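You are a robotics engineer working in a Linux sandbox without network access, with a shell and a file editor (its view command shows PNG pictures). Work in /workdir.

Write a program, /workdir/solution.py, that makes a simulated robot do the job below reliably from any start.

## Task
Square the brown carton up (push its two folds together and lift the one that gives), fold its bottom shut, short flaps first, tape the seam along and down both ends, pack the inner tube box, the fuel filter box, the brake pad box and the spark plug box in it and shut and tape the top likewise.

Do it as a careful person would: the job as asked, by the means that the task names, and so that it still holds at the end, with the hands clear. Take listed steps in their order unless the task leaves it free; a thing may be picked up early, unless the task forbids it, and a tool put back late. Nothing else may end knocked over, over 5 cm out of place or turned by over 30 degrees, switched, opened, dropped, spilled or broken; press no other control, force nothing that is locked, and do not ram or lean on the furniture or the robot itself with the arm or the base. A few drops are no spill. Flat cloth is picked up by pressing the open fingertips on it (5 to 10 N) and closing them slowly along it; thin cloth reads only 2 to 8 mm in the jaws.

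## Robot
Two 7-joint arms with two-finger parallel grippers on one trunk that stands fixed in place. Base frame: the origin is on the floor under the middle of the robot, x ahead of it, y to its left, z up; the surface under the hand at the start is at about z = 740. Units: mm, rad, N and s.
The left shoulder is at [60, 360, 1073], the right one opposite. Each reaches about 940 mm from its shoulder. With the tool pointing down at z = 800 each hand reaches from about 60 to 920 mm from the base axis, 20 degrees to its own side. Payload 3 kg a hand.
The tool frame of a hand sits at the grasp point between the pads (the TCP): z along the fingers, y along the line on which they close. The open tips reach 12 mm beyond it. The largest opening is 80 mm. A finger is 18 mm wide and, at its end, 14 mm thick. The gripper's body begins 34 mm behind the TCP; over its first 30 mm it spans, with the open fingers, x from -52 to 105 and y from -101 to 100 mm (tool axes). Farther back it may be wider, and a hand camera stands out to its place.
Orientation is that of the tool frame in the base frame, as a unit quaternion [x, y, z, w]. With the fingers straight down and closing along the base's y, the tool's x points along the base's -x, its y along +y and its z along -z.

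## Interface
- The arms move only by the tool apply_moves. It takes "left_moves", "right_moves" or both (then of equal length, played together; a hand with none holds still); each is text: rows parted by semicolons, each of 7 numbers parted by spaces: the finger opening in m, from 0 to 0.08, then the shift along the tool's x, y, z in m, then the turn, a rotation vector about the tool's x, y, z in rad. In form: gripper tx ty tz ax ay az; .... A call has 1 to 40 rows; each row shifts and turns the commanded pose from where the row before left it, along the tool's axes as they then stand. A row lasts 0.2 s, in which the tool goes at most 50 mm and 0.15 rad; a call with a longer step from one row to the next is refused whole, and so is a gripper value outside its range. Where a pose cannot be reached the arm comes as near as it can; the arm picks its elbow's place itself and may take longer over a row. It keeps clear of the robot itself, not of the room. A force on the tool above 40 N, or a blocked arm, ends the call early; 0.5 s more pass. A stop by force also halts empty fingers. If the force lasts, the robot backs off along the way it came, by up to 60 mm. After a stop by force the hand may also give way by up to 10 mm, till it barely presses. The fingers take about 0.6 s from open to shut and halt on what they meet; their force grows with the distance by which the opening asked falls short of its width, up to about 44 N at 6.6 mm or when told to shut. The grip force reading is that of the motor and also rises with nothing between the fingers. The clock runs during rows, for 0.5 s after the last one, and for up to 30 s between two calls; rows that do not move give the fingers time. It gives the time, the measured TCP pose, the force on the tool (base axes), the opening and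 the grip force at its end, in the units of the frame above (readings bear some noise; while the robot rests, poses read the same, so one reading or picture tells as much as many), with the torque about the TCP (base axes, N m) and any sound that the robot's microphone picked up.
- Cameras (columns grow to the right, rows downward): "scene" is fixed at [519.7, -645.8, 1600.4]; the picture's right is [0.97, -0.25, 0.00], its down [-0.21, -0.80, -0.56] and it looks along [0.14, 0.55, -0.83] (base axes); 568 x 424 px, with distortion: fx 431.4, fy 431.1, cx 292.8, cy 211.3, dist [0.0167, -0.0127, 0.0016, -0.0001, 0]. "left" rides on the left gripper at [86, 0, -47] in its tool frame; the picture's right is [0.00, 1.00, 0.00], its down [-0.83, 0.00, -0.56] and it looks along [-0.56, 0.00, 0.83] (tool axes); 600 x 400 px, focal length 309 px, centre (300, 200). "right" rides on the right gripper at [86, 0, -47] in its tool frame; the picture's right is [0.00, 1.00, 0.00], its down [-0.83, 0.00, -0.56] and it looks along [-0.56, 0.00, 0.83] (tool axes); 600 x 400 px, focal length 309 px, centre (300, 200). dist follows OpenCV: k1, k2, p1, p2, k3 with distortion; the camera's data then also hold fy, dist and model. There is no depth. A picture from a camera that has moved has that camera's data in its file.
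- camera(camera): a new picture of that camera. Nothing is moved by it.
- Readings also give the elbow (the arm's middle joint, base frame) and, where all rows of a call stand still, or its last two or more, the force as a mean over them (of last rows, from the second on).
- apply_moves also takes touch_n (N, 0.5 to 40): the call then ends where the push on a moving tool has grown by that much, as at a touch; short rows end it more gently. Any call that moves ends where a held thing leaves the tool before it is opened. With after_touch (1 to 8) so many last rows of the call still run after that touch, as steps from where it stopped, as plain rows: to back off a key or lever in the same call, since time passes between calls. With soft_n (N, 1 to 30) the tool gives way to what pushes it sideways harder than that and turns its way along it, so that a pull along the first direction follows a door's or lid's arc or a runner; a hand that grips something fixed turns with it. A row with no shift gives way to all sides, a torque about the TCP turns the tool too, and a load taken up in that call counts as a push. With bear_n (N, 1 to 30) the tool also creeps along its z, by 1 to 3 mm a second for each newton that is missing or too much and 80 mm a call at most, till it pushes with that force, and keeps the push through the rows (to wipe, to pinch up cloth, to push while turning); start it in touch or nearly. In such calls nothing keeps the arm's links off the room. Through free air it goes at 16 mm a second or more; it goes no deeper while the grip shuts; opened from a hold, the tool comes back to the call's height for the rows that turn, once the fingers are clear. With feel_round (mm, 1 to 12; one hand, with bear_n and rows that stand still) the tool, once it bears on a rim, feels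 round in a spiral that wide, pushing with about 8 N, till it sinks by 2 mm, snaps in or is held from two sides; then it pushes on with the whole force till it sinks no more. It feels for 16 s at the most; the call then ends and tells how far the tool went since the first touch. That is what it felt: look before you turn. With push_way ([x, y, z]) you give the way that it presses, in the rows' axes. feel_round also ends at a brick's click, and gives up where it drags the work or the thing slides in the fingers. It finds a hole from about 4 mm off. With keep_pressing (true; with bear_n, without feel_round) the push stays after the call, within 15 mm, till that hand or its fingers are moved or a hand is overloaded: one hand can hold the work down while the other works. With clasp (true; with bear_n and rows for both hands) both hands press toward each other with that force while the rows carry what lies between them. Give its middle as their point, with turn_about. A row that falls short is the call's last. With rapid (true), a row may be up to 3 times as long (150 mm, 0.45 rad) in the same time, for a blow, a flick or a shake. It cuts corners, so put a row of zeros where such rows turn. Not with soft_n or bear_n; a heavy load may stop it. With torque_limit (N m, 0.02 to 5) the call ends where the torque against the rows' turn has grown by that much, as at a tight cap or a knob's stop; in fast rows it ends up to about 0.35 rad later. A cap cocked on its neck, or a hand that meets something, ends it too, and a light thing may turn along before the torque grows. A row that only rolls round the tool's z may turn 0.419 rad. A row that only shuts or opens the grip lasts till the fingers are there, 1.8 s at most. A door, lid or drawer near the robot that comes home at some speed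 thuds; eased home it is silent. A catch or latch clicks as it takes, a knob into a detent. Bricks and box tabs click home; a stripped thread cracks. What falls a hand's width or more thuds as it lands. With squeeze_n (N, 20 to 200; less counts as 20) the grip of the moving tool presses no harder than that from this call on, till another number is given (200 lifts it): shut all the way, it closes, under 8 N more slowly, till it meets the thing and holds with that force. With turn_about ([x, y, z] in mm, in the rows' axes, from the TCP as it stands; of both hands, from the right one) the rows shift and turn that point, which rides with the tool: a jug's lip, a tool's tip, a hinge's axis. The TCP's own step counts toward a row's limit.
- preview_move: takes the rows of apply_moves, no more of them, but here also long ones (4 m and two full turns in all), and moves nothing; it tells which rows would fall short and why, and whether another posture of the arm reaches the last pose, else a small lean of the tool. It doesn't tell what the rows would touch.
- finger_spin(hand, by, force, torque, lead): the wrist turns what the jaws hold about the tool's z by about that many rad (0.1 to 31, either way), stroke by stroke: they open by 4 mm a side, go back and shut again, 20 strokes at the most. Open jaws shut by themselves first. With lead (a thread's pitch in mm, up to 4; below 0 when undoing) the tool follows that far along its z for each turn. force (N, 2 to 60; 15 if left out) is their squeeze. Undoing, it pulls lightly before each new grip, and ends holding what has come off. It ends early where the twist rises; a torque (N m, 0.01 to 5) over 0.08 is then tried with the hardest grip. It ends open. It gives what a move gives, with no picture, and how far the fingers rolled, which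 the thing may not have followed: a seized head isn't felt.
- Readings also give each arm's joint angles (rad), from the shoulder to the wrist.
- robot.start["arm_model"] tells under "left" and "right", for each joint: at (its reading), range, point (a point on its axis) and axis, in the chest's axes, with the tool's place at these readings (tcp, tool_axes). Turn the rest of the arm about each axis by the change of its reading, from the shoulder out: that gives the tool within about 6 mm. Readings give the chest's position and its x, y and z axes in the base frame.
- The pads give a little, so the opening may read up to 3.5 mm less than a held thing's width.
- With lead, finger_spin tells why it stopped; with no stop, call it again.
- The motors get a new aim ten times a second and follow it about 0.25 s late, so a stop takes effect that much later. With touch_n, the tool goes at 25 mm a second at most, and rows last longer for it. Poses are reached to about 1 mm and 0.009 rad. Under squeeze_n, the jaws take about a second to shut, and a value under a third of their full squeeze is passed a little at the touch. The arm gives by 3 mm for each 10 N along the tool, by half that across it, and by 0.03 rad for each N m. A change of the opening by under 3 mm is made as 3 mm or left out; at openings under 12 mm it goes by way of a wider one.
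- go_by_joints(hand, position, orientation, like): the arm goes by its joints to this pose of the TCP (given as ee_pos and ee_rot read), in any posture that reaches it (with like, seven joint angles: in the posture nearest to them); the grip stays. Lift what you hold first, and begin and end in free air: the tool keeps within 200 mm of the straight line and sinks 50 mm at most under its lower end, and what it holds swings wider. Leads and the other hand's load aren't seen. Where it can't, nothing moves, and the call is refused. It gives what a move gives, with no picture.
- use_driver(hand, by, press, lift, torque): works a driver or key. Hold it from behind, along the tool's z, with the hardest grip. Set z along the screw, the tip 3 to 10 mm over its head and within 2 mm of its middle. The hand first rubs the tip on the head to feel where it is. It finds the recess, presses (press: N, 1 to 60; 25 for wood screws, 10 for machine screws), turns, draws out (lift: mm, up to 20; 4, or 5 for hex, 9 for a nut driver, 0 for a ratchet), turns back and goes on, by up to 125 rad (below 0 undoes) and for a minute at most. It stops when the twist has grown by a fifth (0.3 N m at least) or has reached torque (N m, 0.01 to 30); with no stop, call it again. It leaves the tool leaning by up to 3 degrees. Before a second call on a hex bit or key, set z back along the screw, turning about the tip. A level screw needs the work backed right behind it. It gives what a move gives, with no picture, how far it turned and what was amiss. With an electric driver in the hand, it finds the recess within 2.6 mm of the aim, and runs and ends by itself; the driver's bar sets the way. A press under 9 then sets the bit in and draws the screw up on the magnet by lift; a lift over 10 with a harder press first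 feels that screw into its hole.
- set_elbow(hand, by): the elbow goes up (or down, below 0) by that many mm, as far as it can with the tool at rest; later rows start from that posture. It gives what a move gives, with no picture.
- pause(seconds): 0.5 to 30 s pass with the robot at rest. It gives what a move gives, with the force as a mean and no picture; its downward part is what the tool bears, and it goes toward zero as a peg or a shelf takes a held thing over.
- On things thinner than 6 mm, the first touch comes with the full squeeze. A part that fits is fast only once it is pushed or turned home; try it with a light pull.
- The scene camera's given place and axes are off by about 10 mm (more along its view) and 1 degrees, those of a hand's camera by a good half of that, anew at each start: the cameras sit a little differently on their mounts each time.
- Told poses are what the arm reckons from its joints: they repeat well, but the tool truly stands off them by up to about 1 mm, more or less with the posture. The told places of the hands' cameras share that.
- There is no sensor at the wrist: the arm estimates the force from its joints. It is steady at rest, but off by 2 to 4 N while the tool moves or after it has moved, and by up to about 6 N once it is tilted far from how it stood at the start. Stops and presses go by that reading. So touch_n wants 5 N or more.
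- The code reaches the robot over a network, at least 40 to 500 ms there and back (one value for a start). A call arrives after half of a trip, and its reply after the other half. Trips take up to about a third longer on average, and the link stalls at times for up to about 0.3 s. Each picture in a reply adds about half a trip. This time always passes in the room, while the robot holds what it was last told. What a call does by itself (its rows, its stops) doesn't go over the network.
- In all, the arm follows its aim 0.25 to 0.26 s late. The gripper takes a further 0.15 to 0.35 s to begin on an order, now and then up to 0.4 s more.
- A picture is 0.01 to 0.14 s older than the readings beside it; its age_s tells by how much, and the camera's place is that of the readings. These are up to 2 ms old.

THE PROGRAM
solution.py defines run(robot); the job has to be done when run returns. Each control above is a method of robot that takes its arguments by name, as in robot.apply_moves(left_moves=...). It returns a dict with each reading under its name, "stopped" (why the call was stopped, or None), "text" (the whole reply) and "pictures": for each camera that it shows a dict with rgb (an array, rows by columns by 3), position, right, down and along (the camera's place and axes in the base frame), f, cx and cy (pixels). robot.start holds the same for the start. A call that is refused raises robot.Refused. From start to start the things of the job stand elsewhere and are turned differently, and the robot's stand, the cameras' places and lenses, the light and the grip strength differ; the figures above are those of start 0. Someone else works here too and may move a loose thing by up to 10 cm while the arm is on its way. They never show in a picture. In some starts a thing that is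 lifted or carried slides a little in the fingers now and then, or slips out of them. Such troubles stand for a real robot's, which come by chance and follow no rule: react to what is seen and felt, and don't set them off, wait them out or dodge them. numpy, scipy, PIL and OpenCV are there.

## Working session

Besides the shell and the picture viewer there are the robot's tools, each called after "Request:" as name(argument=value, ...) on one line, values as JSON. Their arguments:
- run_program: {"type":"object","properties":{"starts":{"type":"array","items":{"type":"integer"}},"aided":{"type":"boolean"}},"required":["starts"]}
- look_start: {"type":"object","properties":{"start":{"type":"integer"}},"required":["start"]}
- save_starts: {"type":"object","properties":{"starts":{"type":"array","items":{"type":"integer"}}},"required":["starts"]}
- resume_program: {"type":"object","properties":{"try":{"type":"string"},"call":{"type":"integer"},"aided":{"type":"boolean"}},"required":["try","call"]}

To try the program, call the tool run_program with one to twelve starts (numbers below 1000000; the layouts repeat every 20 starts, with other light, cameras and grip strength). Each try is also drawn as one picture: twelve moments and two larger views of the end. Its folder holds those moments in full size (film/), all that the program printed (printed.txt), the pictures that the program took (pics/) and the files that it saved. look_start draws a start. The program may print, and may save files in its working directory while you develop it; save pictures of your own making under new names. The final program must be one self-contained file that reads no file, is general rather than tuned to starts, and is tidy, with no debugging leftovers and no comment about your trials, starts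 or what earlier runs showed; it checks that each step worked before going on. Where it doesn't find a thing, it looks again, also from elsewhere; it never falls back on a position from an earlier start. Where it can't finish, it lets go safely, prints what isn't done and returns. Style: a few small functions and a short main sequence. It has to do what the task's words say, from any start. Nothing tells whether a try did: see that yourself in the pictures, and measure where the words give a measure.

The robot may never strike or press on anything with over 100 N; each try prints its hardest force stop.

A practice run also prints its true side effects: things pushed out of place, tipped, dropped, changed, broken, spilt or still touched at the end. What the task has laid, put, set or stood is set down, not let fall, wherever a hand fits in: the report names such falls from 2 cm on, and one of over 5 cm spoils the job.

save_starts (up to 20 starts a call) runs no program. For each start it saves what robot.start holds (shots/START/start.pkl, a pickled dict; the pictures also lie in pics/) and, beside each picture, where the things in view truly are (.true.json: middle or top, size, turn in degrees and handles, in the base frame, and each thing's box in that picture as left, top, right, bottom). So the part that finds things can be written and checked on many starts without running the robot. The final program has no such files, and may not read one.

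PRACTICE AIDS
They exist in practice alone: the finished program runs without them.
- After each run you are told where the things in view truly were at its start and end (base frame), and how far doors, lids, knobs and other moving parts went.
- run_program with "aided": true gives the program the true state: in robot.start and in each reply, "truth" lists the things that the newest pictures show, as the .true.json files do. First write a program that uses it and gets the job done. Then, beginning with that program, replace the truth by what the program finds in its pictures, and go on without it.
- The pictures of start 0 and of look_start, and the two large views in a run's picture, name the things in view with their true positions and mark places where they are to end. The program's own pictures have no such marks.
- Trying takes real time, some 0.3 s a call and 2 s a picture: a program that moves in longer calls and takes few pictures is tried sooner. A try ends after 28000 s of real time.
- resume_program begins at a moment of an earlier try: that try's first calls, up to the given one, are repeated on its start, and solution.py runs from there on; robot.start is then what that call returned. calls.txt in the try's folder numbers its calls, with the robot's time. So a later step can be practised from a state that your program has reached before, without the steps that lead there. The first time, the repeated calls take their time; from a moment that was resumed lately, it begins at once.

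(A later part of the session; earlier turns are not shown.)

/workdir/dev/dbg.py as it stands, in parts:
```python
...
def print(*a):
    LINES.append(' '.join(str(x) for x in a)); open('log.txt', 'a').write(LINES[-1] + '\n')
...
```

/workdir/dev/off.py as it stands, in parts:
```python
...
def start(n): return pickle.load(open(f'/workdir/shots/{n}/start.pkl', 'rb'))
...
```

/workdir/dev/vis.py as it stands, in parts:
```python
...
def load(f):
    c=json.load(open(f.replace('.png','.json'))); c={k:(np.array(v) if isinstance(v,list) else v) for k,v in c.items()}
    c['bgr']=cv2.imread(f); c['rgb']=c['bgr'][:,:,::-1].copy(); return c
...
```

```bash
cd /workdir && cat src/f_carton.py src/g_take.py src/h_tape.py
```

```text
# ---------------------------------------------------------------- squaring, turning and folding the carton

def drag(rig, table, there):
    """Both hands press on the flat carton and slide it."""
    edge = table.carton.frame
    rig.bring(together([drag_poses(edge, 80), drag_poses(edge, 9), drag_poses(there, 9)]), 200, jaw=40)
    if table.check(table.carton, *HANDS):
        edge = table.carton.frame
        rig.go(**drag_poses(edge, 28))
        rig.go(6, **drag_poses(edge, 9))
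        rig.move(6, 0.03, 2, {'bear_n': 6}, **together([drag_poses(edge, 9)] * 5 + [drag_poses(there, 9)]))
        rig.go(**drag_poses(there, 80))
        table.carton.become(flat_shape, there)
        table.check(table.carton, *HANDS)


def open_up(rig, table):
    """Pushes the flat carton's folds together and lifts them until it has opened. Tells whether it has."""
    carton, spot = table.carton, level(table.spot)
    edge = carton.frame
    beside = fold_poses(edge, 0, 0, press=-6)
    rig.bring(together([lifted(beside, 80), beside] + [fold_poses(*s) for s in opening_stages(edge, spot)[::2]]), 200, jaw=40)
    if not table.check(carton, *HANDS):
        return False
    edge = carton.frame
    beside = fold_poses(edge, 0, 0, press=-6)
    rig.go(**lifted(beside, 45))
    pushes = [lifted(fold_poses(edge, 0, 0, press=mm), up) for mm, up in ((6, 0), (6, 0), (6, 6), (6, 6), (13, 6), (15, 8))]
    stuck = rig.move(8, **beside) or rig.move(4, **together(pushes)) \
        or rig.move(8, **together([fold_poses(*stage) for stage in opening_stages(edge, spot)]))
    for hand, step in (('right', shift(y=-48, z=24)), ('left', shift(y=36, z=18))):
        rig.move(5, **{hand: shift(z=40) @ rig.aim[hand] if stuck else step @ rig.aim[hand]})
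    rig.move(**{h: shift(y=30 * SIDE[h], z=60) @ rig.aim[h] for h in HANDS})
    carton.become(lying_shape(130), spot, 20)
    if table.inspect(*HANDS):
        return True
    carton.become(flat_shape, edge)
    table.check(carton, *HANDS)
    return False


def square_up(rig, table):
    table.spot = plan_spot(table)
    for attempt in range(6):
        room, there = plan_edge(table)
        mm, rad = gap(there, table.carton.frame)
        if attempt < 3 and mm + 100 * rad > 1 and opening_room(table.room(table.carton), table.carton.frame, level(table.spot)) < room - 3:
            drag(rig, table, there)
        elif open_up(rig, table):
            return
    raise Trouble('the carton does not open')


def flip(rig, table, name, there, shape, *angles):
    """Clasps the carton by its long walls and sets it down there, turned by a quarter turn into this shape."""
    carton = table.carton
    for _ in range(3):
        here, before = carton.frame, (carton.shape, carton.frame, *carton.state[3:])
        lean = 0 if name == 'tip' else np.tan(np.radians(carton.state[3]))
        near = flip_poses(name, here @ shift(y=155 * lean), there, 0, 0, -6 - 30 * abs(lean))
        wide = {h: here @ shift(y=SIDE[h] * (22 + max(0, SIDE[h] * 50 * lean))) @ inv(here) @ T for h, T in near.items()}
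        held, way = flip_poses(name, here, there, 0, 0, 4), flip_way(name, here, there)
        rig.bring(together([lifted(wide, 100), wide] + way), 300, jaw=44)
        cut = rig.move(**wide) or rig.move(10, **near) or rig.move(4, **held) \
            or rig.move(15, 0.08, 0, {'clasp': True, 'bear_n': 14}, **together(way))
        if cut:
            rig.move(5, **{h: rig.aim[h] @ shift(z=-25) for h in HANDS})
        else:
            rig.move(5, **together([flip_poses(name, here, there, 90, 1, squeeze) for squeeze in (-4, -25)]))
        rig.move(**lifted(rig.aim, 60))
        carton.become(shape, there, *angles)
        if table.inspect(*HANDS):
            return
        carton.become(*before)
        if not table.inspect(*HANDS):
            break
    raise Trouble('the carton has not turned over')


def straighten(rig, table, side, there):
    """Both hands slide the standing carton between them, until it stands there."""
    carton, z = table.carton, HINGE[side] - 55
    for _ in range(3):
        mm, rad = gap(carton.frame, there)
        if mm < 15 and rad < 0.07:
            return
        wide = wall_poses(carton.frame, z, 15)
        way = [wall_poses(frame, z, mm) for frame, mm in ((carton.frame, -1), (there, -1), (there, 15))]
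        rig.bring(together([lifted(wide, 80), wide] + way), HINGE[side] + 110, jaw=80)
        if not rig.move(**wide):
            rig.move(5, 0.03, **together(way))
        rig.move(**lifted(rig.aim, 80))
        carton.become(carton.shape, there, *carton.state[3:])
        if not table.inspect(*HANDS):
            raise Trouble('cannot find the carton')


def rim_of(table, side):
    return table.carton.frame @ shift(z=HINGE[side])


def spread_flaps(rig, table, side):
    """The long flaps are bent outward until they stay out of the hands' way."""
    for _ in range(3):
        arc = [spread_poses(rim_of(table, side), angle) for angle in (-10, *range(0, 111, 10), 90, 70, 50, 35)]
        rig.bring(together([lifted(arc[0], 50)] + arc), HINGE[side] + 140, jaw=60)
        if not rig.move(15, **arc[0]):
            rig.move(15, **together(arc[1:]))
        rig.move(**lifted(rig.aim, 70))
        table.carton.state[5:] = -52
        if not table.inspect(*HANDS):
            table.carton.state[5:] = 0
            table.check(table.carton, *HANDS)
        if table.carton.state[5:].max() < -40:
            return
    raise Trouble('the long flaps do not stay spread')


def crease_short_flaps(rig, table, side):
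    """Both short flaps are folded past shut, so that they stay well folded."""
    for _ in range(3):
        arc = [short_flap_poses(rim_of(table, side), *step) for step in SHORT_ARC]
        rig.bring(together([lifted(arc[0], 50)] + arc), HINGE[side] + 140, jaw=80)
        rig.go(**arc[0])
        cut = rig.move(12, **together(arc[1:]))
        rig.move(**lifted(rig.aim, 70))
        table.carton.state[4] = 58
        if not table.inspect(*HANDS):
            raise Trouble('cannot find the carton')
        if not cut:
            return
    raise Trouble('the short flaps do not fold')


def fold_long_flaps(rig, table, side):
    """The left hand holds the short flaps down for the right long flap, which the right hand then keeps shut, and folds the left one."""
    rim, height = rim_of(table, side), HINGE[side] + 120
    left, right = ([long_flap_pose(rim, hand, *step) for step in LONG_ARC] for hand in HANDS)
    rig.jaw.update(left=80, right=40)
    rig.travel('right', [shift(z=40) @ right[0]] + right, height)
    rig.travel('left', [short_hold(rim, 60), short_hold(rim, -2)] + left, height)
    for z, rig.jaw['left'] in ((24, 80), (12, 73), (-2, 66)):
        rig.go(10, left=short_hold(rim, z))
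    rig.go(right=right[0])
    rig.go(12, right=right[1:-1])
    rig.go(6, right=right[-1])
    rig.go(left=[short_hold(rim, z, y) for y, z in ((52, 16), (88, 50), (120, 100))])
    rig.jaw['left'] = 40
    rig.go(left=[raised(left[0], HINGE[side] + 100), left[0]])
    rig.go(12, left=left[1:-1] + [left[-3], left[-5], shift(z=70) @ left[-5]])


def refold_right_flap(rig, table, side):
    right = [long_flap_pose(rim_of(table, side), 'right', *step) for step in LONG_ARC[4:]]
    rig.jaw['right'] = 40
    rig.travel('right', [shift(z=40) @ right[0]] + right, HINGE[side] + 120)
    rig.go(12, right=right[:-1])
    rig.go(6, right=right[-1])


def hold_shut(rig, table, side, skew):
    """The left hand takes over from the right one and holds both long flaps down."""
    rim = rim_of(table, side)
    ends = [end_hold(rim, z, y) for y, z in END_ARC]
    rig.jaw['left'] = 80
    rig.travel('left', ends, HINGE[side] + 120)
    rig.go(left=ends[1])
    rig.go(8, left=ends[2:])
    rig.go(right=rim @ shift(y=-60, z=80) @ inv(rim) @ rig.aim['right'])
    table.carton.become(shut_shape(side, skew), table.carton.frame)
    if not table.inspect('right'):
        raise Trouble('the flaps are not shut')


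# ---------------------------------------------------------------- taking things
# A way is a path of the hand in a thing's frame that begins with the grip.

def in_reach(rig, hand, *path):
    arm = rig.arm[hand]
    return arm.best_posture([arm.above(path[0], 280), *path], rig.joints(hand), 8)[1] > 0.05


def plan_take(rig, hand, room, frame, ways, jaw, margin):
    """The way to take a thing at this frame that has the most room and is in reach, or None."""
    frees = [room(apply(frame @ way[0], hand_points(jaw))) for way in ways]
    for k in np.argsort(np.negative(frees), kind='stable'):
        if frees[k] > margin and in_reach(rig, hand, *(frame @ T for T in ways[k])):
            return ways[k]


def plan_shove(rig, table, hand, thing, ways, jaw):
    """The hand's pose on a thing and the shortest slide to where the thing can be taken."""
    room, fist = table.room(thing), hand_points(0)
    body = stacked(footprint(thing.parts()), 10, 10)
    least = min(room(body), 6) - 2
    for slide in (mm * np.array([cos(a), sin(a), 0]) for mm in range(20, 201, 15) for a in range(0, 360, 20)):
        if table.overhang(thing.frame[None, :3, 3] + slide + 50 * unit(slide)) > 0 \
                or min(room(body + s * slide) for s in np.linspace(0.1, 1, 7)) < least \
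                or plan_take(rig, hand, room, pose(slide) @ thing.frame, ways, jaw, 14) is None:
            continue
        presses = [shove_pose(thing, yaw, lean) for lean in (0, 25, -25) for yaw in range(0, 360, 20)]
        frees = [min(12, *(room(apply(press, fist) + s * slide) for s in (0, 0.5, 1))) for press in presses]
        for k in np.argsort(np.negative(frees), kind='stable'):
            if in_reach(rig, hand, presses[k], pose(slide) @ presses[k]):
                return presses[k], slide
    raise Trouble('there is no room to take the ' + thing.name)


def shove(rig, table, hand, thing, ways, jaw):
    """The fingertips press on a thing and slide it to where the hand can take it."""
    press, slide = plan_shove(rig, table, hand, thing, ways, jaw)
    rig.jaw[hand] = 0
    rig.travel(hand, [shift(z=90) @ press, press, pose(slide) @ press], 280)
    if table.check(thing, hand):
        rig.go(**{hand: shift(z=15) @ press})
        rig.go(5, **{hand: press})
        rig.move(8, 0.03, 2, {'bear_n': 12 if thing is table.gun else 6}, **{hand: [press] * 4 + [pose(slide) @ press]})
        rig.go(**{hand: shift(z=90) @ rig.aim[hand]})
        thing.state[:2] += slide[:2]
        table.check(thing, hand)


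def grasp(rig, table, hand, thing, ways, width, squeeze):
    """One attempt to grip a thing, which is that wide between the fingers. Gives the way that was chosen if it has worked."""
    jaw = max(width + 18, 44)
    way = plan_take(rig, hand, table.room(thing), thing.frame, ways, jaw, 4)
    if way is None:
        return shove(rig, table, hand, thing, ways, jaw)
    rig.jaw[hand] = jaw
    rig.travel(hand, [shift(z=100) @ thing.frame @ way[0]] + [thing.frame @ T for T in way], 280)
    if table.check(thing, hand):
        take = thing.frame @ way[0]
        rig.go(**{hand: shift(z=35) @ take})
        if not rig.move(10, options={'touch_n': 10}, **{hand: take}):
            rig.grip(squeeze, **{hand: 0})
            if abs(rig.width(hand) - width) < 6:
                return way
        rig.grip(**{hand: jaw})
        rig.move(**{hand: shift(z=100) @ take})
        table.check(thing, hand)


def let_go(rig, hand):
    """What the hand still holds is lowered until it rests. Then the hand opens and rises."""
    if rig.holds(hand):
        here = rig.pose(hand)
        rig.move(10, options={'touch_n': 8}, **{hand: shift(z=TABLE + 15 - here[2, 3]) @ here})
    rig.grip(**{hand: min(80, rig.width(hand) + 10)})
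    rig.move(**{hand: shift(z=100) @ rig.aim[hand]})


# ---------------------------------------------------------------- taping

def turn_gun_over(rig, table):
    """The gun is lifted by its handle's end, so that it hangs, and is laid down at its home the other way over."""
    gun = table.gun
    ways = [[hang_pose(-1, camera, *point) for point in GUN_UP] for camera in (X, -X)]
    way = grasp(rig, table, 'right', gun, ways, HANDLE, 20)
    if way:
        down = [table.home @ hang_pose(1, -X if way is ways[0] else X, *point) for point in GUN_DOWN]
        rig.go(20, right=[gun.frame @ T for T in way[1:]])
        rig.travel('right', down, 0)
        rig.go(15, 0.08, right=down[1:])
        lay_gun_down(rig, table)


def lay_gun_down(rig, table):
    rig.grip(right=60)
    rig.move(right=shift(z=100) @ rig.aim['right'])
    table.gun.become(table.gun.sides[0], table.home)
    table.check(table.gun, 'right')


def take_gun(rig, table):
    gun = table.gun
    for _ in range(8):
        if gun.shape is not gun.sides[0]:
            turn_gun_over(rig, table)
        elif grasp(rig, table, 'right', gun, [[GUN_GRIP]], HANDLE, 200):
            return rig.go(15, right=shift(z=80) @ rig.aim['right'])
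    raise Trouble('cannot pick the tape gun up')


def bring_gun_home(rig, table):
    """The gun is laid back where it was taken from. If it has left the fingers, it is first found and picked up."""
    gun, grip, lost = table.gun, table.home @ GUN_GRIP, not rig.holds('right')
    for _ in range(6):
        try:
            if lost:
                rig.grip(right=60)
                table.seek(gun, *HANDS)
            if not rig.holds('right'):
                mm, rad = gap(gun.frame, table.home)
                if gun.shape is gun.sides[0] and mm < 25 and rad < 0.2:
                    return
                take_gun(rig, table)
            rig.travel('right', [shift(z=90) @ grip, grip], 300)
            rig.go(right=shift(z=25) @ grip)
            rig.move(6, options={'touch_n': 10}, right=shift(z=1) @ grip)
            lay_gun_down(rig, table)
            lost = False
        except Trouble as why:
            print('The tape gun: %s.' % why)
            lost = not rig.holds('right')
    raise Trouble('cannot put the tape gun back')


def roll(rig, rim, *way, step=8):
    """The roller runs along a way of (x, z, lean). Tells whether tape was heard coming off the roll."""
    rig.go(50, right=roller_path(rim, way, step))
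    if abs(rig.width('right') - HANDLE) > 4:
        raise Trouble('the gun has turned in the fingers')
    return rig.heard('rip')


def lay_tape(rig, rim, *way, step=8):
    if not roll(rig, rim, *way, step=step) or rig.heard('snap'):
        raise Trouble('the tape has not been laid in one piece')


def press_on_end(rig, rim, xs, away, first, last, lean):
    """The roller runs on an end wall from one height to another, ever nearer until the tape takes. Gives its x."""
    for x in xs:
        if roll(rig, rim, (away, first, lean), (x, first, lean), (x, last, lean)):
            return x
        roll(rig, rim, (x, last, lean), (away, last, lean), (away, first, lean))
    raise Trouble('the tape does not take on an end of the carton')


def tape_seam(rig, table, side):
    """The gun runs up the far end, along the seam and down the near end, where its blade cuts. The left hand
    holds the flaps shut, first ahead of it and then beside it."""
    rim = rim_of(table, side)
    ways = [roller_pose(rim, *point) for point in ((135, -LEG, 6), (100, 18, 0), (0, 9, 0), (-130, 0, 54), (-112, -LEG, 54), (-125, -LEG, 38))]
    rig.travel('right', ways, HINGE[side] + 200)
    x = press_on_end(rig, rim, (111, 106, 101), 135, -LEG, -30, 6)
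    edge = apply(inv(rim) @ rig.pose('right') @ inv(GUN_GRIP), ROLLER)[0] - 17
    lay_tape(rig, rim, (x, -30, 6), (x, -2, 6), (x, 18, 4), (edge, 19, 0), (edge, 9, 0), (edge - 10, 9, 0), step=3)
    lay_tape(rig, rim, (edge - 10, 9, 0), (50, 9, 0))
    rig.go(left=[end_hold(rim, 35), end_hold(rim, 70, 110), rim @ shift(y=50) @ inv(rim) @ side_hold(rim, 42), side_hold(rim, 12)])
    rig.go(5, left=side_hold(rim, -8))
    lay_tape(rig, rim, (50, 9, 0), (10, 9, 0), (-90, 9, 54))
    roll(rig, rim, (-90, 9, 54), (-120, 9, 54), (-130, 0, 54), (-130, -12, 54))
    x = press_on_end(rig, rim, (-113, -108, -103), -130, -12, -34, 54)
    roll(rig, rim, (x, -34, 54), (x, -LEG, 54))
    roll(rig, rim, (x, -LEG, 54), (x, -LEG, 38))
    roll(rig, rim, (x, -LEG, 38), (-130, 5 - LEG, 42), (-130, 25, 50), (-70, 80, 10))
```

```bash
cd /workdir && cat src/i_pack.py src/j_main.py dev/dbg.py dev/full.py dev/e22.py dev/fake.py dev/t7.py dev/off.py dev/t4.py
```

```text
# ---------------------------------------------------------------- packing

LANES = {'inner tube box': -25, 'fuel filter box': 30, 'brake pad box': -25, 'spark plug box': 30}


def heights(boxes, points):
    """How high the packed boxes or the floor reach under some points."""
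    tops = np.full(len(points), TABLE + FLOOR)
    for box in boxes:
        over = (np.abs(apply(inv(box.frame), points)[:, :2]) < box.size[:2] / 2 + 2.5).all(1)
        tops[over] = np.maximum(tops[over], box.parts()[0][:, 2].max())
    return tops


def plan_puts(table, box):
    """The ways to set a box into the carton, best first: a cost, the grip and the hand's pose. A good one lets the
    box settle by little, where it lies steady and well under the flaps."""
    length, width, height = box.size
    underside, options = solid((-length / 2, length / 2), (-width / 2, width / 2), (0, 0), 8), []
    fingers = solid((-9, 9), (-width / 2 - 20, width / 2 + 20), (12, 12))
    for grip in (box_grip(box, *way) for way in BOX_GRIPS):
        for x, y in block((-47, -37, -27, -17, -7, 7, 17, 27, 37, 47), np.clip(range(-30, 31, 4), width / 2 - 48, 48 - width / 2), [0])[:, :2]:
            put = put_pose(table.carton.frame, x, y)
            points = apply(put @ inv(grip), underside)
            tops = heights(table.packed, np.vstack([points, apply(put, fingers)]))
            lift = max(0, (tops - np.r_[points[:, 2], apply(put, fingers)[:, 2]]).max() + 1)
            bearing = underside[tops[:len(points)] > tops[:len(points)].max() - 6]
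            steady = min(-bearing[:, :2].min(0).max(), bearing[:, :2].max(0).min())
            rest = tops[:len(points)].max()
            fall = apply(put @ inv(grip), (0, 0, height / 2))[2] + lift - rest - height / 2
            cost = fall + 2 * max(0, 14 - steady) + 3 * max(0, rest + height - TABLE - 80) + abs(y - LANES[box.name]) / 4 + abs(abs(x) - 25) / 10
            options.append((cost, len(options), grip, shift(z=lift) @ put, rest - TABLE))
    return [option[:1] + option[2:] for option in sorted(options)]


def is_inside(rig, table, hand, box, x):
    """Looks into the carton. If the box is there, it counts as packed, where it is seen to lie."""
    rig.travel(hand, [peer_pose(table.carton.frame, x)], 262)
    views = table.look(hand)
    inside = footprint([apply(table.carton.frame, block((-LONG / 2, LONG / 2), (-SHORT / 2, SHORT / 2), [0]))])
    if (top_view(views, box.colour, 30)[0] * inside).sum() * CELL ** 2 < 300:
        return False
    box.ground = 'brown'
    if not table.track(box, views):
        bases = {FLOOR} | {other.parts()[0][:, 2].max() - TABLE for other in table.packed}
        find_any_side(box, views, inside, [box_shape(*np.ptp(side()[0], axis=0), base) for side in box.sides for base in bases])
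    table.loose.remove(box)
    table.packed.append(box)
    return True


def pack_box(rig, table, box):
    for _ in range(8):
        hand = 'left' if apply(inv(table.carton.frame), box.frame[:3, 3])[1] > -60 else 'right'
        _, grip, put, rest = next(option for option in plan_puts(table, box) if in_reach(rig, hand, option[2]))
        width = box.size[1]
        if not grasp(rig, table, hand, box, [[turn(Z, end) @ grip] for end in (0, 180)], width, 20):
            continue
        try:
            rig.travel(hand, [shift(z=60) @ put, put], 280)
            rig.move(8, options={'touch_n': 8}, **{hand: put})
            rig.grip(**{hand: width + 10})
            box.become(box_shape(*box.size, rest), put @ inv(grip))
        except Trouble as why:
            print('The %s: %s.' % (box.name, why))
            let_go(rig, hand)
        if is_inside(rig, table, hand, box, apply(inv(table.carton.frame), put[:3, 3])[0]):
            return
        table.seek(box, *HANDS)
        table.inspect(*HANDS)
    raise Trouble('cannot pack the ' + box.name)


# ---------------------------------------------------------------- the job

def shut_and_tape(rig, table, side):
    """After a mishap with the gun, it is brought home and the long flaps are shut and taped anew."""
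    crease_short_flaps(rig, table, side)
    skew = table.carton.state[3]
    fold_long_flaps(rig, table, side)
    for _ in range(4):
        try:
            hold_shut(rig, table, side, skew)
            take_gun(rig, table)
            table.home = table.gun.frame
            tape_seam(rig, table, side)
            taped = True
        except Trouble as why:
            print('Taping the %s: %s.' % (side, why))
            rig.move(right=shift(z=100) @ rig.aim['right'])
            taped = False
        rig.move(left=pose(60 * table.carton.frame[:3, 1] + 90 * Z) @ rig.aim['left'])
        bring_gun_home(rig, table)
        if not table.inspect(*HANDS):
            table.carton.become(open_shape(side), table.carton.frame, skew, 55, 45, 45)
            table.inspect(*HANDS)
        elif taped:
            return
        refold_right_flap(rig, table, side)
    raise Trouble('the %s is not taped' % side)


def run(robot):
    rig = Rig(robot)
    table = Table(rig)
    try:
        table.survey()
        square_up(rig, table)
        flip(rig, table, 'stand', table.spot, open_shape('bottom'), 0, 0, 0, 0)
        spread_flaps(rig, table, 'bottom')
        shut_and_tape(rig, table, 'bottom')
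        straighten(rig, table, 'bottom', table.spot @ turn(Z, -6))
        flip(rig, table, 'tip', level(table.spot), lying_shape(59), 0)
        flip(rig, table, 'right', table.spot, open_shape('top'), 0, 0, 0, 0)
        spread_flaps(rig, table, 'top')
        for box in table.boxes:
            pack_box(rig, table, box)
        table.inspect(*HANDS)
        shut_and_tape(rig, table, 'top')
    except Trouble as why:
        print('Not done: %s.' % why)
        for hand in HANDS:
            let_go(rig, hand)


# ---------------------------------------------------------------- dev only
import pickle
np.set_printoptions(precision=1, suppress=True, linewidth=200)
def truth(r): return {t['name'].replace('brown carton ', ''): t for t in r.get('truth', [])}
def angles(T): return ' '.join('%s=%.0f' % (''.join(w[0] for w in n.split()), t['now']) for n, t in sorted(T.items()) if 'now' in t and abs(t['now']) > 1.5 and n not in ('back wall', 'right wall'))
def heard(rig): return ' '.join(l for l in rig.now['text'].split('\n') if 'heard' in l)
def log(rig, tag, cam=None):
    L = rig.now; T = truth(rig.robot.camera(camera=cam) if cam else L); c = T.get('brown carton')
    print('%s t=%.0f %s| %s | %s FL %s FR %s' % (tag, L['time'], (L['stopped'] or '')[:60], angles(T), '%s y%.0f t%.0f' % (np.array(c['centre']).astype(int), c['yaw'], c['tilt']) if c else '', rig.force('left'), rig.force('right')), heard(rig))
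    return T
class Counted:
    def __init__(s, robot): s.r, s.n, s.start, s.Refused, s.T = robot, 0, robot.start, robot.Refused, {}
    def __getattr__(s, k):
        def call(**a):
            try: out = getattr(s.r, k)(**a)
            except s.Refused as why: print('   #%d refused %s: %s' % (s.n, k, str(why)[:110])); raise
            s.n += 1
            if k == 'camera': s.T.update(truth(out))
            else:
                odd = [l for l in out['text'].split('\n') if 'heard' in l or 'out of reach' in l or not (':' in l[:24] and l.split(':')[0].split('_')[0].split()[0] in ('time', 'left', 'right', 'chest')) and l.strip() and not l.startswith(('truth', '[{'))]
                odd = [l for l in odd if not any(w in l for w in ('pressed toward', 'crept', 'mean over', 'joints allow'))]
                if odd: print('   #%d t=%.0f %s' % (s.n, out['time'], ' / '.join(odd)[:170]))
            return out
        return call
_rig_init = Rig.__init__
def _init(self, robot): _rig_init(self, Counted(robot))
Rig.__init__ = _init
def true_of(T, thing):
    if thing.name != 'carton':
        t = T.get(thing.name) or T.get('blue ' + thing.name); return t and np.r_[t['centre'][:2], t['yaw'], t['centre'][2] - TABLE, t['tilt']]
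    a, b = T.get('left wall'), T.get('right wall')
    if not (a and b): return None
    return np.r_[(np.array(a['centre'][:2]) + b['centre'][:2]) / 2, T['brown carton']['yaw'] if 'brown carton' in T else np.nan]
_track = Table.track
def track(self, thing, views):
    b = thing.state.copy(); ok = _track(self, thing, views); R = self.rig.robot
    print('  #%d t=%.0f see %s %s %.2f was %s is %s true %s %s' % (R.n, self.rig.now['time'], thing.name.split()[0], ok, agreement(thing, views), b[:3], thing.state, true_of(R.T, thing), angles(R.T) if thing is self.carton else '')); R.T = {}
    return ok
Table.track = track
def snapshot(rig, table, tag):
    pickle.dump(dict(aim=rig.aim, jaw=rig.jaw, mounts=table.mounts, area=table.area, other=table.other, spot=table.spot, home=table.home, states=[t.state for t in [table.carton, table.gun] + table.boxes], shapes=[t.shape()[0] for t in table.boxes], loose=[t.name for t in table.loose]), open('snap_%d.pkl' % rig.robot.n, 'wb'))
    print('== %s done at call %d t=%.0f' % (tag, rig.robot.n, rig.now['time']))
def restore(robot, blob, shape):
    import base64, zlib
    d = pickle.loads(zlib.decompress(base64.b64decode(blob))); rig = Rig(robot); table = Table(rig)
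    rig.aim, rig.jaw, table.mounts, table.area, table.other, table.spot = (d[k] for k in ('aim', 'jaw', 'mounts', 'area', 'other', 'spot'))
    for t, s in zip([table.carton, table.gun] + table.boxes, d['states']): t.state = s
    table.home = d.get('home', table.gun.frame)
    for t, c in zip(table.boxes, d['shapes']):
        t.shape = box_shape(*np.ptp(c, axis=0), c[:, 2].min())
        if t.name not in d['loose']: table.packed.append(t); t.ground = 'brown'
    table.loose = [t for t in table.loose if t.name in d['loose']]; table.carton.shape = shape
    return rig, table
def _wrap(name):
    f = globals().get(name)
    def g(rig, table, *a):
        out = f(rig, table, *a); snapshot(rig, table, name + ' ' + ' '.join(str(getattr(x, 'name', x)) for x in a[:1] if not isinstance(x, np.ndarray))); return out
    if f: globals()[name] = g
for _n in ('drag', 'square_up', 'flip', 'crease_short_flaps', 'fold_long_flaps', 'hold_shut', 'straighten', 'take_gun', 'turn_gun_over', 'bring_gun_home', 'tape_seam', 'spread_flaps', 'pack_box', 'shove'): _wrap(_n)
def verbose(rig, frame):
    """logs the carton's true place in the frame after every move"""
    move = rig.move
    def logged(*a, **k):
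        out = move(*a, **k); n = rig.robot.n; rig.robot.camera(camera='scene'); T = rig.robot.T; rig.robot.T = {}; rig.robot.n = n
        w = T.get('back wall') or T.get('brown carton'); c = T.get('brown carton')
        p = apply(inv(frame), c['centre']) if c else np.zeros(3); R = frame[:3, :3].T
        print(' #%d %s c%s y%s %s | L%s R%s' % (n, '+'.join(h[0] + str(apply(inv(frame), rig.pose(h)[:3, 3]).astype(int)) for h in HANDS if h in k), p[:2], c and c['yaw'], angles(T), R @ rig.force('left'), R @ rig.force('right')), apart(rig))
        return out
    rig.move = logged
def apart(rig):
    def skeleton(h):
        T, P, A = rig.arm[h].forward(rig.joints(h)); seg = lambda a, b: np.linspace(a, b, 14); H = hand_points(rig.width(h))
        return {'upper': (seg(P[1], P[3]), 60), 'fore': (seg(P[3], P[5]), 55), 'wrist': (np.vstack([seg(P[5], apply(T, (0, 0, -210))), seg(apply(T, (0, 0, -240)), apply(T, (0, 0, -105)))]), 48), 'hand': (apply(T, H[H[:, 2] > -105]), 0)}
    L, R = skeleton('left'), skeleton('right')
    return ' '.join('%s%s%d' % (a[0], b[0], d) for d, a, b in sorted((cKDTree(a).query(b)[0].min() - ra - rb, na, nb) for na, (a, ra) in L.items() for nb, (b, rb) in R.items())[:2] if d < 80)
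def peek(rig, hand, eye, target, height=300, side=None):
    along = unit(np.subtract(target, eye)); best = None
    for a in range(0, 360, 30):
        up = unit(np.cross(along, Z)); R0 = np.column_stack([up, np.cross(along, up), along]) @ rot(np.radians(a) * Z)
        M = pose((86, 0, -47), np.column_stack([(0, 1, 0), unit((-0.83, 0, -0.56)), unit((-0.56, 0, 0.83))]))
        T = pose(eye, R0) @ inv(M)
        if T[2, 2] < -0.3 and apply(T, hand_points(80))[:, 2].min() > TABLE + 90:
            e = rig.arm[hand].best_posture([T], rig.joints(hand), 6)[1] - 0.3 * gap(T, rig.aim[hand])[1]
            if best is None or e > best[0]: best = e, T
    rig.travel(hand, [best[1]], height); rig.robot.camera(camera=hand)
def gun_log(rig, rim, tag):
    h = heard(rig); rig.robot.T = {}; rig.robot.camera(camera='scene'); T = rig.robot.T; g = T.get('blue tape gun'); s = ''
    if g:
        N = rig.pose('right') @ inv(GUN_GRIP); v = apply(inv(N), g['handles'][0]) - apply(inv(N), g['centre'])
        s = 'tw %.1f piv %.1f c%s' % (np.degrees(np.arctan2(-v[1], -v[0]) - np.arctan2(18.3, 92.9)), np.degrees(np.arctan2(v[2], -v[0])), apply(inv(N), g['centre']) + (38.5, 9, -29))
    c = T.get('brown carton')
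    print(tag, s, 'w%.1f' % rig.width('right'), rim[:3, :3].T @ rig.force('right'), ' '.join('%.0f' % t['now'] for n, t in sorted(T.items()) if n in ('back bottom flap', 'front bottom flap', 'back top flap', 'front top flap')), apply(inv(rim), c['centre'])[:2] if c else '', h[6:40], apart(rig))
_roll = roll
def roll(rig, rim, *way, **k):
    ok = _roll(rig, rim, *way, **k); gun_log(rig, rim, '  #%d %s' % (rig.robot.n, np.round(way[-1]))); return ok
import builtins, traceback
LINES = []
def print(*a):
    LINES.append(' '.join(str(x) for x in a)); open('log.txt', 'a').write(LINES[-1] + '\n')
def digest():
    keep = [l for l in LINES if any(w in l for w in ('stopped', 'refused', 'thud', 'leant', 'Not done', 'The ', 'Taping', ' False ', 'Error', 'reach', 'end t='))]
    builtins.print('\n'.join(l[:170] for l in keep[-12:]))
_run = run
_put = bring_gun_home
def bring_gun_home(rig, table):
    _put(rig, table)
    if PEEK:
        rim = pose(table.carton.frame[:3, 3] + (table.carton.parts()[0][:, 2].max() - TABLE) * Z, table.carton.frame[:3, :3])
        try:
            peek(rig, 'left', apply(rim, (-215, 130, 90)), apply(rim, (-108, 0, -30)), 330); peek(rig, 'left', apply(rim, (215, 130, 90)), apply(rim, (108, 0, -30)), 330)
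        except Exception as e: print('peek', e)
PEEK = True
def run(robot):
    try: _run(robot)
    except Exception: print('Error', traceback.format_exc()[-600:])
    T = truth(robot.camera(camera='scene')); print('end t=%.0f' % robot.pause(seconds=0.5)['time'], angles(T)); digest()
def run(robot):
    rig = Rig(robot)
    for h in HANDS:
        T, P, A = rig.arm[h].forward(rig.joints(h)); builtins.print(h, list(rig.joints(h)), 'tcp', T[:3, 3], 'z', np.round(T[:3, 2] * 10), 'x', np.round(T[:3, 0] * 10), 'elbow', P[3], 'wrist', P[5], 'ease %.2f' % rig.arm[h].ease(rig.joints(h)))
    builtins.print(apart(rig)); robot.camera(camera='scene')
# kinematic stand-in for the robot: reach, arm-to-arm clearance and room per step
__name__ = 'x'; exec(open('/workdir/dev/t4.py').read())
class Fake:
    class Refused(Exception): pass
    def __init__(s, table):
        s.q = {h: Q0[h].copy() for h in HANDS}; s.cmd = {h: ARM[h].forward(s.q[h])[0] for h in HANDS}; s.jaw = dict(left=80, right=80)
        s.t, s.calls, s.table, s.ignore, s.extra = 0, 0, table, (), {}; s.reset(); s.start = dict(S0, **s.read())
    def reset(s): s.ease, s.near, s.room, s.hops, s.roomf = (9, ''), (999,), (99, ''), 0, None
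    def read(s, text=''):
        d = dict(stopped=None, text=text, time=s.t)
        for h in HANDS:
            T = ARM[h].forward(s.q[h])[0]
            d.update({h + '_ee_pos': T[:3, 3], h + '_ee_rot': Rotation.from_matrix(T[:3, :3]).as_quat(), h + '_joint angles': s.q[h], h + '_contact_force': np.zeros(3), h + '_gripper_width': s.jaw[h] or s.table.fake_width})
        return d
    def note(s, hands):
        if s.roomf is None: s.roomf = room_without(s.table, s.ignore)
        for h in hands:
            s.ease = min(s.ease, (round(float(ARM[h].ease(s.q[h])), 2), h[0] + str(s.calls)))
            P = apply(ARM[h].forward(s.q[h])[0], np.vstack([hand_points(s.jaw[h] or s.table.fake_width)] + s.extra.get(h, [])))
            s.room = min(s.room, (round(s.roomf(P)), h[0] + str(s.calls)))
        s.near = min(s.near, apart(s.q['left'], s.q['right'])[0] + (s.calls,))
    def apply_moves(s, **a):
        rows = {h: [np.array(r.split(), float) for r in a[h + '_moves'].split(';')] for h in HANDS if h + '_moves' in a}; text = ''; s.calls += 1
        for k in range(len(next(iter(rows.values())))):
            for h, R in rows.items():
                r = R[k]; assert np.linalg.norm(r[1:4]) <= 0.05 and np.linalg.norm(r[4:]) <= 0.15
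                s.jaw[h] = r[0] * 1000; s.cmd[h] = s.cmd[h] @ pose(r[1:4] * 1000, rot(r[4:])); q = ARM[h].solve(s.cmd[h], s.q[h], 15)
                if q is None: text = 'out of reach ' + h
                else: s.q[h] = q
            s.t += 0.2
            if k % 2 or k == len(R) - 1: s.note(rows)
        if text:
            print('      !! call %d %s' % (s.calls, text))
            for h in rows: s.cmd[h] = ARM[h].forward(s.q[h])[0]
        s.t += 0.8
        return s.read(text)
    def go_by_joints(s, hand, position, like, orientation):
        q0, s.calls = s.q[hand], s.calls + 1; s.hops += 1
        for k in np.linspace(0, 1, 9)[1:]: s.q[hand] = q0 + k * (np.array(like) - q0); s.note([hand])
        s.cmd[hand] = ARM[hand].forward(s.q[hand])[0]; s.t += 4
        return s.read()
    def pause(s, seconds): s.t += seconds; return s.read()
    def report(s, tag):
        bad = s.ease[0] < 0.05 or (s.near[0] < (5 if s.near[1:3] == ("hand", "hand") else 60)) or s.room[0] < 4
        if bad or VERBOSE: print('  %s %-26s t=%3.0f ease %s near %s room %s hops %d' % ('!!' if bad else '  ', tag, s.t, s.ease, s.near, s.room, s.hops))
        s.reset()
def room_without(t, ignore):
    keep = t.loose; t.loose = [x for x in keep if x not in ignore]; f = t.room(t.carton); t.loose = keep; return f
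VERBOSE = True; Rig.heard = lambda s, x: x == 'rip'
TABLES = tables()
Table.look = lambda self, *h: []
Table.track = lambda self, thing, views: True
def fake(t):
    robot = Fake(t); t.fake_width = 22; rig = t.rig = Rig(robot)
    for poses in SURVEY: rig.move(48, **poses)
    robot.reset()
    return robot, rig
def step(f, rig, table, *a, ignore=()):
    rig.robot.ignore = ignore; rig.robot.roomf = None
    try: f(rig, table, *a)
    except Trouble as why: print('  TROUBLE', why)
    rig.robot.report(f.__name__ + ' ' + ' '.join(str(getattr(x, 'name', x)) for x in a[:1] if not isinstance(x, np.ndarray)))
exec(open('/workdir/dev/fake.py').read())
import sys
VERBOSE = sys.argv[1] == 'v'
def is_inside(rig, table, hand, box, x):
    rig.travel(hand, [peer_pose(table.carton.frame, x)], 262); table.loose.remove(box); table.packed.append(box)
    print('       ', box.name, apply(inv(table.carton.frame), box.frame[:3, 3])[:2], box.parts()[0][:, 2].min() - TABLE) if VERBOSE else 0
    return True
for n in map(int, sys.argv[2:]):
    t = TABLES[n]; robot, rig = fake(t); t0 = time.time()
    t.spot = plan_spot(t); print('layout', n, t.spot[:2, 3]); t.carton.become(shut_shape('bottom', 2), t.spot @ shift(10, 12) @ turn(Z, 13)); t.inspect(*HANDS); robot.reset()
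    step(straighten, rig, t, 'bottom', t.spot @ turn(Z, -6))
    step(flip, rig, t, 'tip', level(t.spot), lying_shape(59), 0)
    step(flip, rig, t, 'right', t.spot, open_shape('top'), 0, 0, 0, 0); step(spread_flaps, rig, t, 'top')
    for box in t.boxes:
        t.fake_width = box.size[1]; b = box.state.copy(); _shove = shove
        def shove(rig, table, hand, box, *a): _shove(rig, table, hand, box, *a); print('     shove', box.name, (box.state - b)[:2])
        step(pack_box, rig, t, box, ignore=(box,)); shove = _shove
    t.fake_width = 22; t.inspect(*HANDS); step(crease_short_flaps, rig, t, 'top'); step(fold_long_flaps, rig, t, 'top'); step(hold_shut, rig, t, 'top', 2); t.home = t.gun.frame; step(take_gun, rig, t, ignore=(t.gun,))
    step(tape_seam, rig, t, 'top', ignore=(t.gun,)); step(bring_gun_home, rig, t, ignore=(t.gun,)); print('   cpu %.0f' % (time.time() - t0))
import glob, pickle, time
for f in sorted(glob.glob('/workdir/src/*.py')): exec(open(f).read())
np.set_printoptions(precision=2, suppress=True, linewidth=220)
def start(n): return pickle.load(open(f'/workdir/shots/{n}/start.pkl', 'rb'))
S0 = start(0); ARM = {h: Arm(S0, h) for h in HANDS}
Q0 = {h: np.array(S0[h + '_joint angles']) for h in HANDS}
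def best(h, path, tries=20):
    arm = ARM[h]; rng = np.random.default_rng(0); found = []; b = (-9, None, None)
    for seed in rng.uniform([-1.2, -0.3, -1.2, 1, -2, 0.2, -3.6], [1.2, 1.2, 1.2, 2.8, 2, 2.5, 2], (tries, 7)):
        q = arm.solve(path[0], seed)
        if q is not None and all(np.abs(q - o).max() > 0.25 for o in found):
            found.append(q); e, q1 = arm.follow(q, path[1:])
            if e > b[0]: b = (e, q, q1)
    return b
def skeleton(h, q, jaw=80):
    T, P, A = ARM[h].forward(q)
    seg = lambda a, b: np.linspace(a, b, 14)
    return {'upper': (seg(P[1], P[3]), 60), 'fore': (seg(P[3], P[5]), 55), 'wrist': (np.vstack([seg(P[5], apply(T, (0, 0, -210))), seg(apply(T, (0, 0, -240)), apply(T, (0, 0, -105)))]), 48), 'hand': (apply(T, hand_points(jaw)[np.r_[hand_points(jaw)[:, 2] > -105]]), 0)}
def apart(ql, qr):
    L, R = skeleton('left', ql), skeleton('right', qr)
    return sorted((round(cKDTree(a).query(b)[0].min() - ra - rb), na, nb) for na, (a, ra) in L.items() for nb, (b, rb) in R.items())
__name__ = 'x'; exec(open('/workdir/dev/t1.py').read())
import os
class FakeRig:
    def __init__(s, pics): s.pics = list(pics); s.robot = s; s.arm = ARM
    def move(s, *a, **k): pass
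    def camera(s, camera): return {'pictures': {camera: s.pics.pop(0)}}
    def joints(s, h): return Q0[h]
def tables():
    out = {}
    for f in sorted(glob.glob('/workdir/runs/0[56][50]_*/survey.pkl')):
        n = int(f.split('start')[1][:2]) - 20; c = '/workdir/dev/table%d.pkl' % n
        t = Table(FakeRig(pickle.load(open(f, 'rb'))['pics']))
        if os.path.exists(c):
            st, t.area, t.other = pickle.load(open(c, 'rb'))
            for th, s in zip([t.carton] + t.loose, st): th.state = s
        else:
            t.survey(); pickle.dump(([th.state for th in [t.carton] + t.loose], t.area, t.other), open(c, 'wb'))
        out[n] = t
    return out
def sketch(t, extra=(), scale=1.4):
    im = np.zeros((*GRID.shape[:2], 3), np.uint8); im[t.area] = (70, 60, 20)
    def pts(P, col):
        c = np.clip(np.round((P[:, :2] - GRID[0, 0, :2]) / CELL).astype(int), 0, np.array(t.area.shape) - 1); im[tuple(c.T)] = col
    pts(t.other, (255, 255, 255)); im[footprint(t.carton.parts())] = (60, 100, 140)
    for P, col in extra: pts(P, col)
    for th, col in zip(t.loose, ((0, 128, 255), (255, 80, 0), (0, 200, 0), (0, 0, 255), (0, 255, 255))): im[footprint(th.parts())] = col
    return cv2.resize(im[::-1, ::-1][20:190, 30:270], None, fx=scale, fy=scale, interpolation=cv2.INTER_NEAREST)
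```

Request:
resume_program(try="085_start102", call=79)

```text
start 102: the program ran to its end; ended at 176 s after 1 calls; force stops 0; side effects: pc carton back bottom is still touched; pc carton front bottom is still touched; picture: runs/086_start102/film.png
truly, at the start (base frame, mm): brown carton middle [527.0, -66.0, 742.0], turned -93.0 degrees; inner tube box middle [639.0, 152.0, 762.0], turned 21.0 degrees; brown carton inside top [478.0, -63.0, 818.0], turned -93.0 degrees; fuel filter box middle [365.0, 144.0, 760.0], turned 107.0 degrees; brake pad box middle [503.0, 235.0, 751.0], turned 24.0 degrees; spark plug box middle [467.0, 138.0, 753.0], turned -35.0 degrees; brown carton back wall middle [518.0, -216.0, 751.0], turned to 178.0 degrees (shut 90.0, open 0.0); brown carton back top flap middle [612.0, -221.0, 751.0], turned to 0.0 degrees (shut 90.0, open 0.0); brown carton back bottom flap middle [424.0, -210.0, 751.0], turned to 0.0 degrees (shut 90.0, open 0.0); brown carton front top flap middle [621.0, -72.0, 742.0], turned to 0.0 degrees (shut 90.0, open 0.0); brown carton left wall middle [529.0, -36.0, 748.0], turned to 2.0 degrees (shut 90.0, open 0.0); brown carton left top flap middle [619.0, -41.0, 748.0], turned to 0.0 degrees (shut 90.0, open 0.0); brown carton front bottom flap middle [433.0, -60.0, 742.0], turned to 0.0 degrees (shut 90.0, open 0.0); brown carton left bottom flap middle [439.0, -30.0, 748.0], turned to 0.0 degrees (shut 90.0, open 0.0); blue tape gun middle [554.0, -452.0, 769.0], turned 0.0 degrees; leaflet middle [869.0, -82.0, 873.0], turned -101.0 degrees
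truly, at the end (base frame, mm): brown carton middle [493.0, -142.0, 871.0], turned -152.0 degrees; inner tube box middle [639.0, 152.0, 762.0], turned 21.0 degrees; brown carton inside top [528.0, -210.0, 921.0], turned -152.0 degrees; fuel filter box middle [365.0, 144.0, 760.0], turned 107.0 degrees; brake pad box middle [503.0, 235.0, 751.0], turned 24.0 degrees; spark plug box middle [467.0, 138.0, 753.0], turned -35.0 degrees; brown carton back bottom flap middle [540.0, -247.0, 928.0], turned to 89.2 degrees (shut 90.0, open 0.0); brown carton front bottom flap middle [511.0, -176.0, 928.0], turned to 88.4 degrees (shut 90.0, open 0.0); brown carton back wall middle [558.0, -281.0, 871.0], turned to 92.6 degrees (shut 90.0, open 0.0); brown carton left bottom flap middle [586.0, -178.0, 923.0], turned to 89.7 degrees (shut 90.0, open 0.0); blue tape gun middle [554.0, -452.0, 769.0], turned 0.0 degrees; brown carton right top flap middle [431.0, -261.0, 782.0], turned to 0.0 degrees (shut 90.0, open 0.0); brown carton left wall middle [620.0, -162.0, 871.0], turned to 87.4 degrees (shut 90.0, open 0.0); brown carton back top flap middle [558.0, -280.0, 778.0], turned to 1.4 degrees (shut 90.0, open 0.0); brown carton front top flap middle [493.0, -142.0, 778.0], turned to -0.1 degrees (shut 90.0, open 0.0); brown carton left top flap middle [620.0, -162.0, 782.0], turned to 0.0 degrees (shut 90.0, open 0.0)
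truly, parts that move: brown carton back wall turns from 90 (shut) to 0 (open) degrees: 178 at the start, 76.8 to 178 on the way, 92.6 at the end; brown carton back top flap turns from 90 (shut) to 0 (open) degrees: 0 at the start, -0.7 to 2.2 on the way, 1.4 at the end; brown carton back bottom flap turns from 90 (shut) to 0 (open) degrees: 0 at the start, -54.4 to 90.1 on the way, 89.2 at the end; brown carton front top flap turns from 90 (shut) to 0 (open) degrees: 0 at the start, -0.6 to 3.3 on the way, -0.1 at the end; brown carton left wall turns from 90 (shut) to 0 (open) degrees: 2 at the start, 2 to 103.2 on the way, 87.4 at the end; brown carton left top flap turns from 90 (shut) to 0 (open) degrees: 0 at the start, 0 to 0 on the way, 0 at the end; brown carton front bottom flap turns from 90 (shut) to 0 (open) degrees: 0 at the start, -55.7 to 90.1 on the way, 88.4 at the end; brown carton left bottom flap turns from 90 (shut) to 0 (open) degrees: 0 at the start, 0 to 90 on the way, 89.7 at the end
left [np.float64(0.302), np.float64(0.836), np.float64(0.96), np.float64(1.609), np.float64(-1.257), np.float64(1.042), np.float64(1.541)] tcp [ 466.3 -245.8  944.5] z [ 4. -1. -9.] x [-9.  2. -4.] elbow [ 294.   216.5 1249.9] wrist [ 389.7 -145.4 1130.7] ease 0.54
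right [np.float64(-2.154), np.float64(0.063), np.float64(1.906), np.float64(2.691), np.float64(0.108), np.float64(0.192), np.float64(-0.354)] tcp [ 512.  -469.3  911.3] z [  3.   0. -10.] x [-10.   0.  -3.] elbow [ 128.9 -396.8 1390.2] wrist [ 373.6 -440.  1086. ] ease 0.35
hh26 hf65
```

```bash
cd /workdir && sed -n 70,82p runs/085_start102/calls.txt | cut -c1-260; echo; sed -n 234,242p runs/085_start102/calls.txt | cut -c1-260; echo; sed -n 296,304p runs/085_start111/calls.txt | cut -c1-260; python3 - <<'E'
import pickle,numpy as np
S=pickle.load(open('/workdir/shots/0/start.pkl','rb'))
np.set_printoptions(precision=3,suppress=True,linewidth=200)
for h in ('left','right'):
    m=S['arm_model'][h]
    for k in m: print(h,k,np.array(m[k]).tolist())
E
```

```text
70 150.7 s apply_moves
71 153.0 s apply_moves
72 159.5 s apply_moves
73 162.6 s apply_moves
74 163.7 s apply_moves
75 166.8 s apply_moves
76 168.1 s apply_moves
77 169.9 s apply_moves
78 170.1 s camera
79 175.8 s apply_moves
80 177.9 s apply_moves
81 179.4 s apply_moves
82 181.2 s apply_moves

234 483.5 s go_by_joints
235 484.8 s apply_moves
236 487.9 s apply_moves
237 490.0 s apply_moves
238 492.3 s apply_moves
239 492.5 s camera
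240 498.4 s apply_moves
241 499.7 s apply_moves
242 501.0 s apply_moves

296 555.9 s apply_moves
297 557.4 s apply_moves
298 558.8 s apply_moves
299 559.8 s apply_moves
300 564.0 s apply_moves
301 564.9 s apply_moves
302 565.7 s apply_moves
303 566.9 s apply_moves
304 567.6 s apply_moves
left at [0.30107, 0.15952, 0.05794, 1.99701, -0.0103, 0.98559, 0.36408]
left range [[-2.86234, 2.86234], [-1.72788, 1.72788], [-2.86234, 2.86234], [0.10472, 3.03687], [-2.86234, 2.86234], [-0.57596, 3.12414], [-3.64774, 2.07694]]
left point [[60.0, 360.0, 0.0], [60.0, 360.0, 0.0], [107.9, 345.1, 312.0], [184.2, 316.4, 298.9], [526.1, 187.0, 155.5], [526.1, 187.0, 155.5], [608.3, 155.6, 48.5]]
left axis [[0.0, 0.0, -1.0], [0.2965, 0.955, 0.0], [-0.1517, 0.0471, -0.9873], [0.3506, 0.9365, -0.0092], [-0.7788, 0.297, 0.5525], [0.356, 0.9345, -0.0006], [0.0004, 0.0004, 1.0]]
left slides [False, False, False, False, False, False, False]
left tcp [608.3, 155.6, -51.5]
left tool_axes [[-1.0, -0.0002, 0.0004], [-0.0002, 1.0, -0.0004], [-0.0004, -0.0004, -1.0]]
right at [0.12619, -0.26965, 0.12654, 2.62079, 0.04747, 0.78906, 0.2152]
right range [[-2.86234, 2.86234], [-1.72788, 1.72788], [-2.86234, 2.86234], [0.10472, 3.03687], [-2.86234, 2.86234], [-0.57596, 3.12414], [-3.64774, 2.07694]]
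right point [[60.0, -360.0, 0.0], [60.0, -360.0, 0.0], [-23.5, -370.6, 304.6], [53.4, -350.3, 326.4], [375.6, -276.0, 114.3], [375.6, -276.0, 114.3], [461.5, -257.3, 7.3]]
right axis [[0.0, 0.0, 1.0], [-0.1258, 0.9921, 0.0], [-0.2643, -0.0335, 0.9639], [-0.2456, 0.9688, -0.0336], [0.6933, 0.1513, -0.7046], [-0.2131, 0.977, 0.0001], [-0.0001, 0.0, -1.0]]
right slides [False, False, False, False, False, False, False]
right tcp [461.5, -257.3, -92.7]
right tool_axes [[-1.0, 0.0005, 0.0001], [0.0005, 1.0, 0.0], [-0.0001, 0.0, -1.0]]
```

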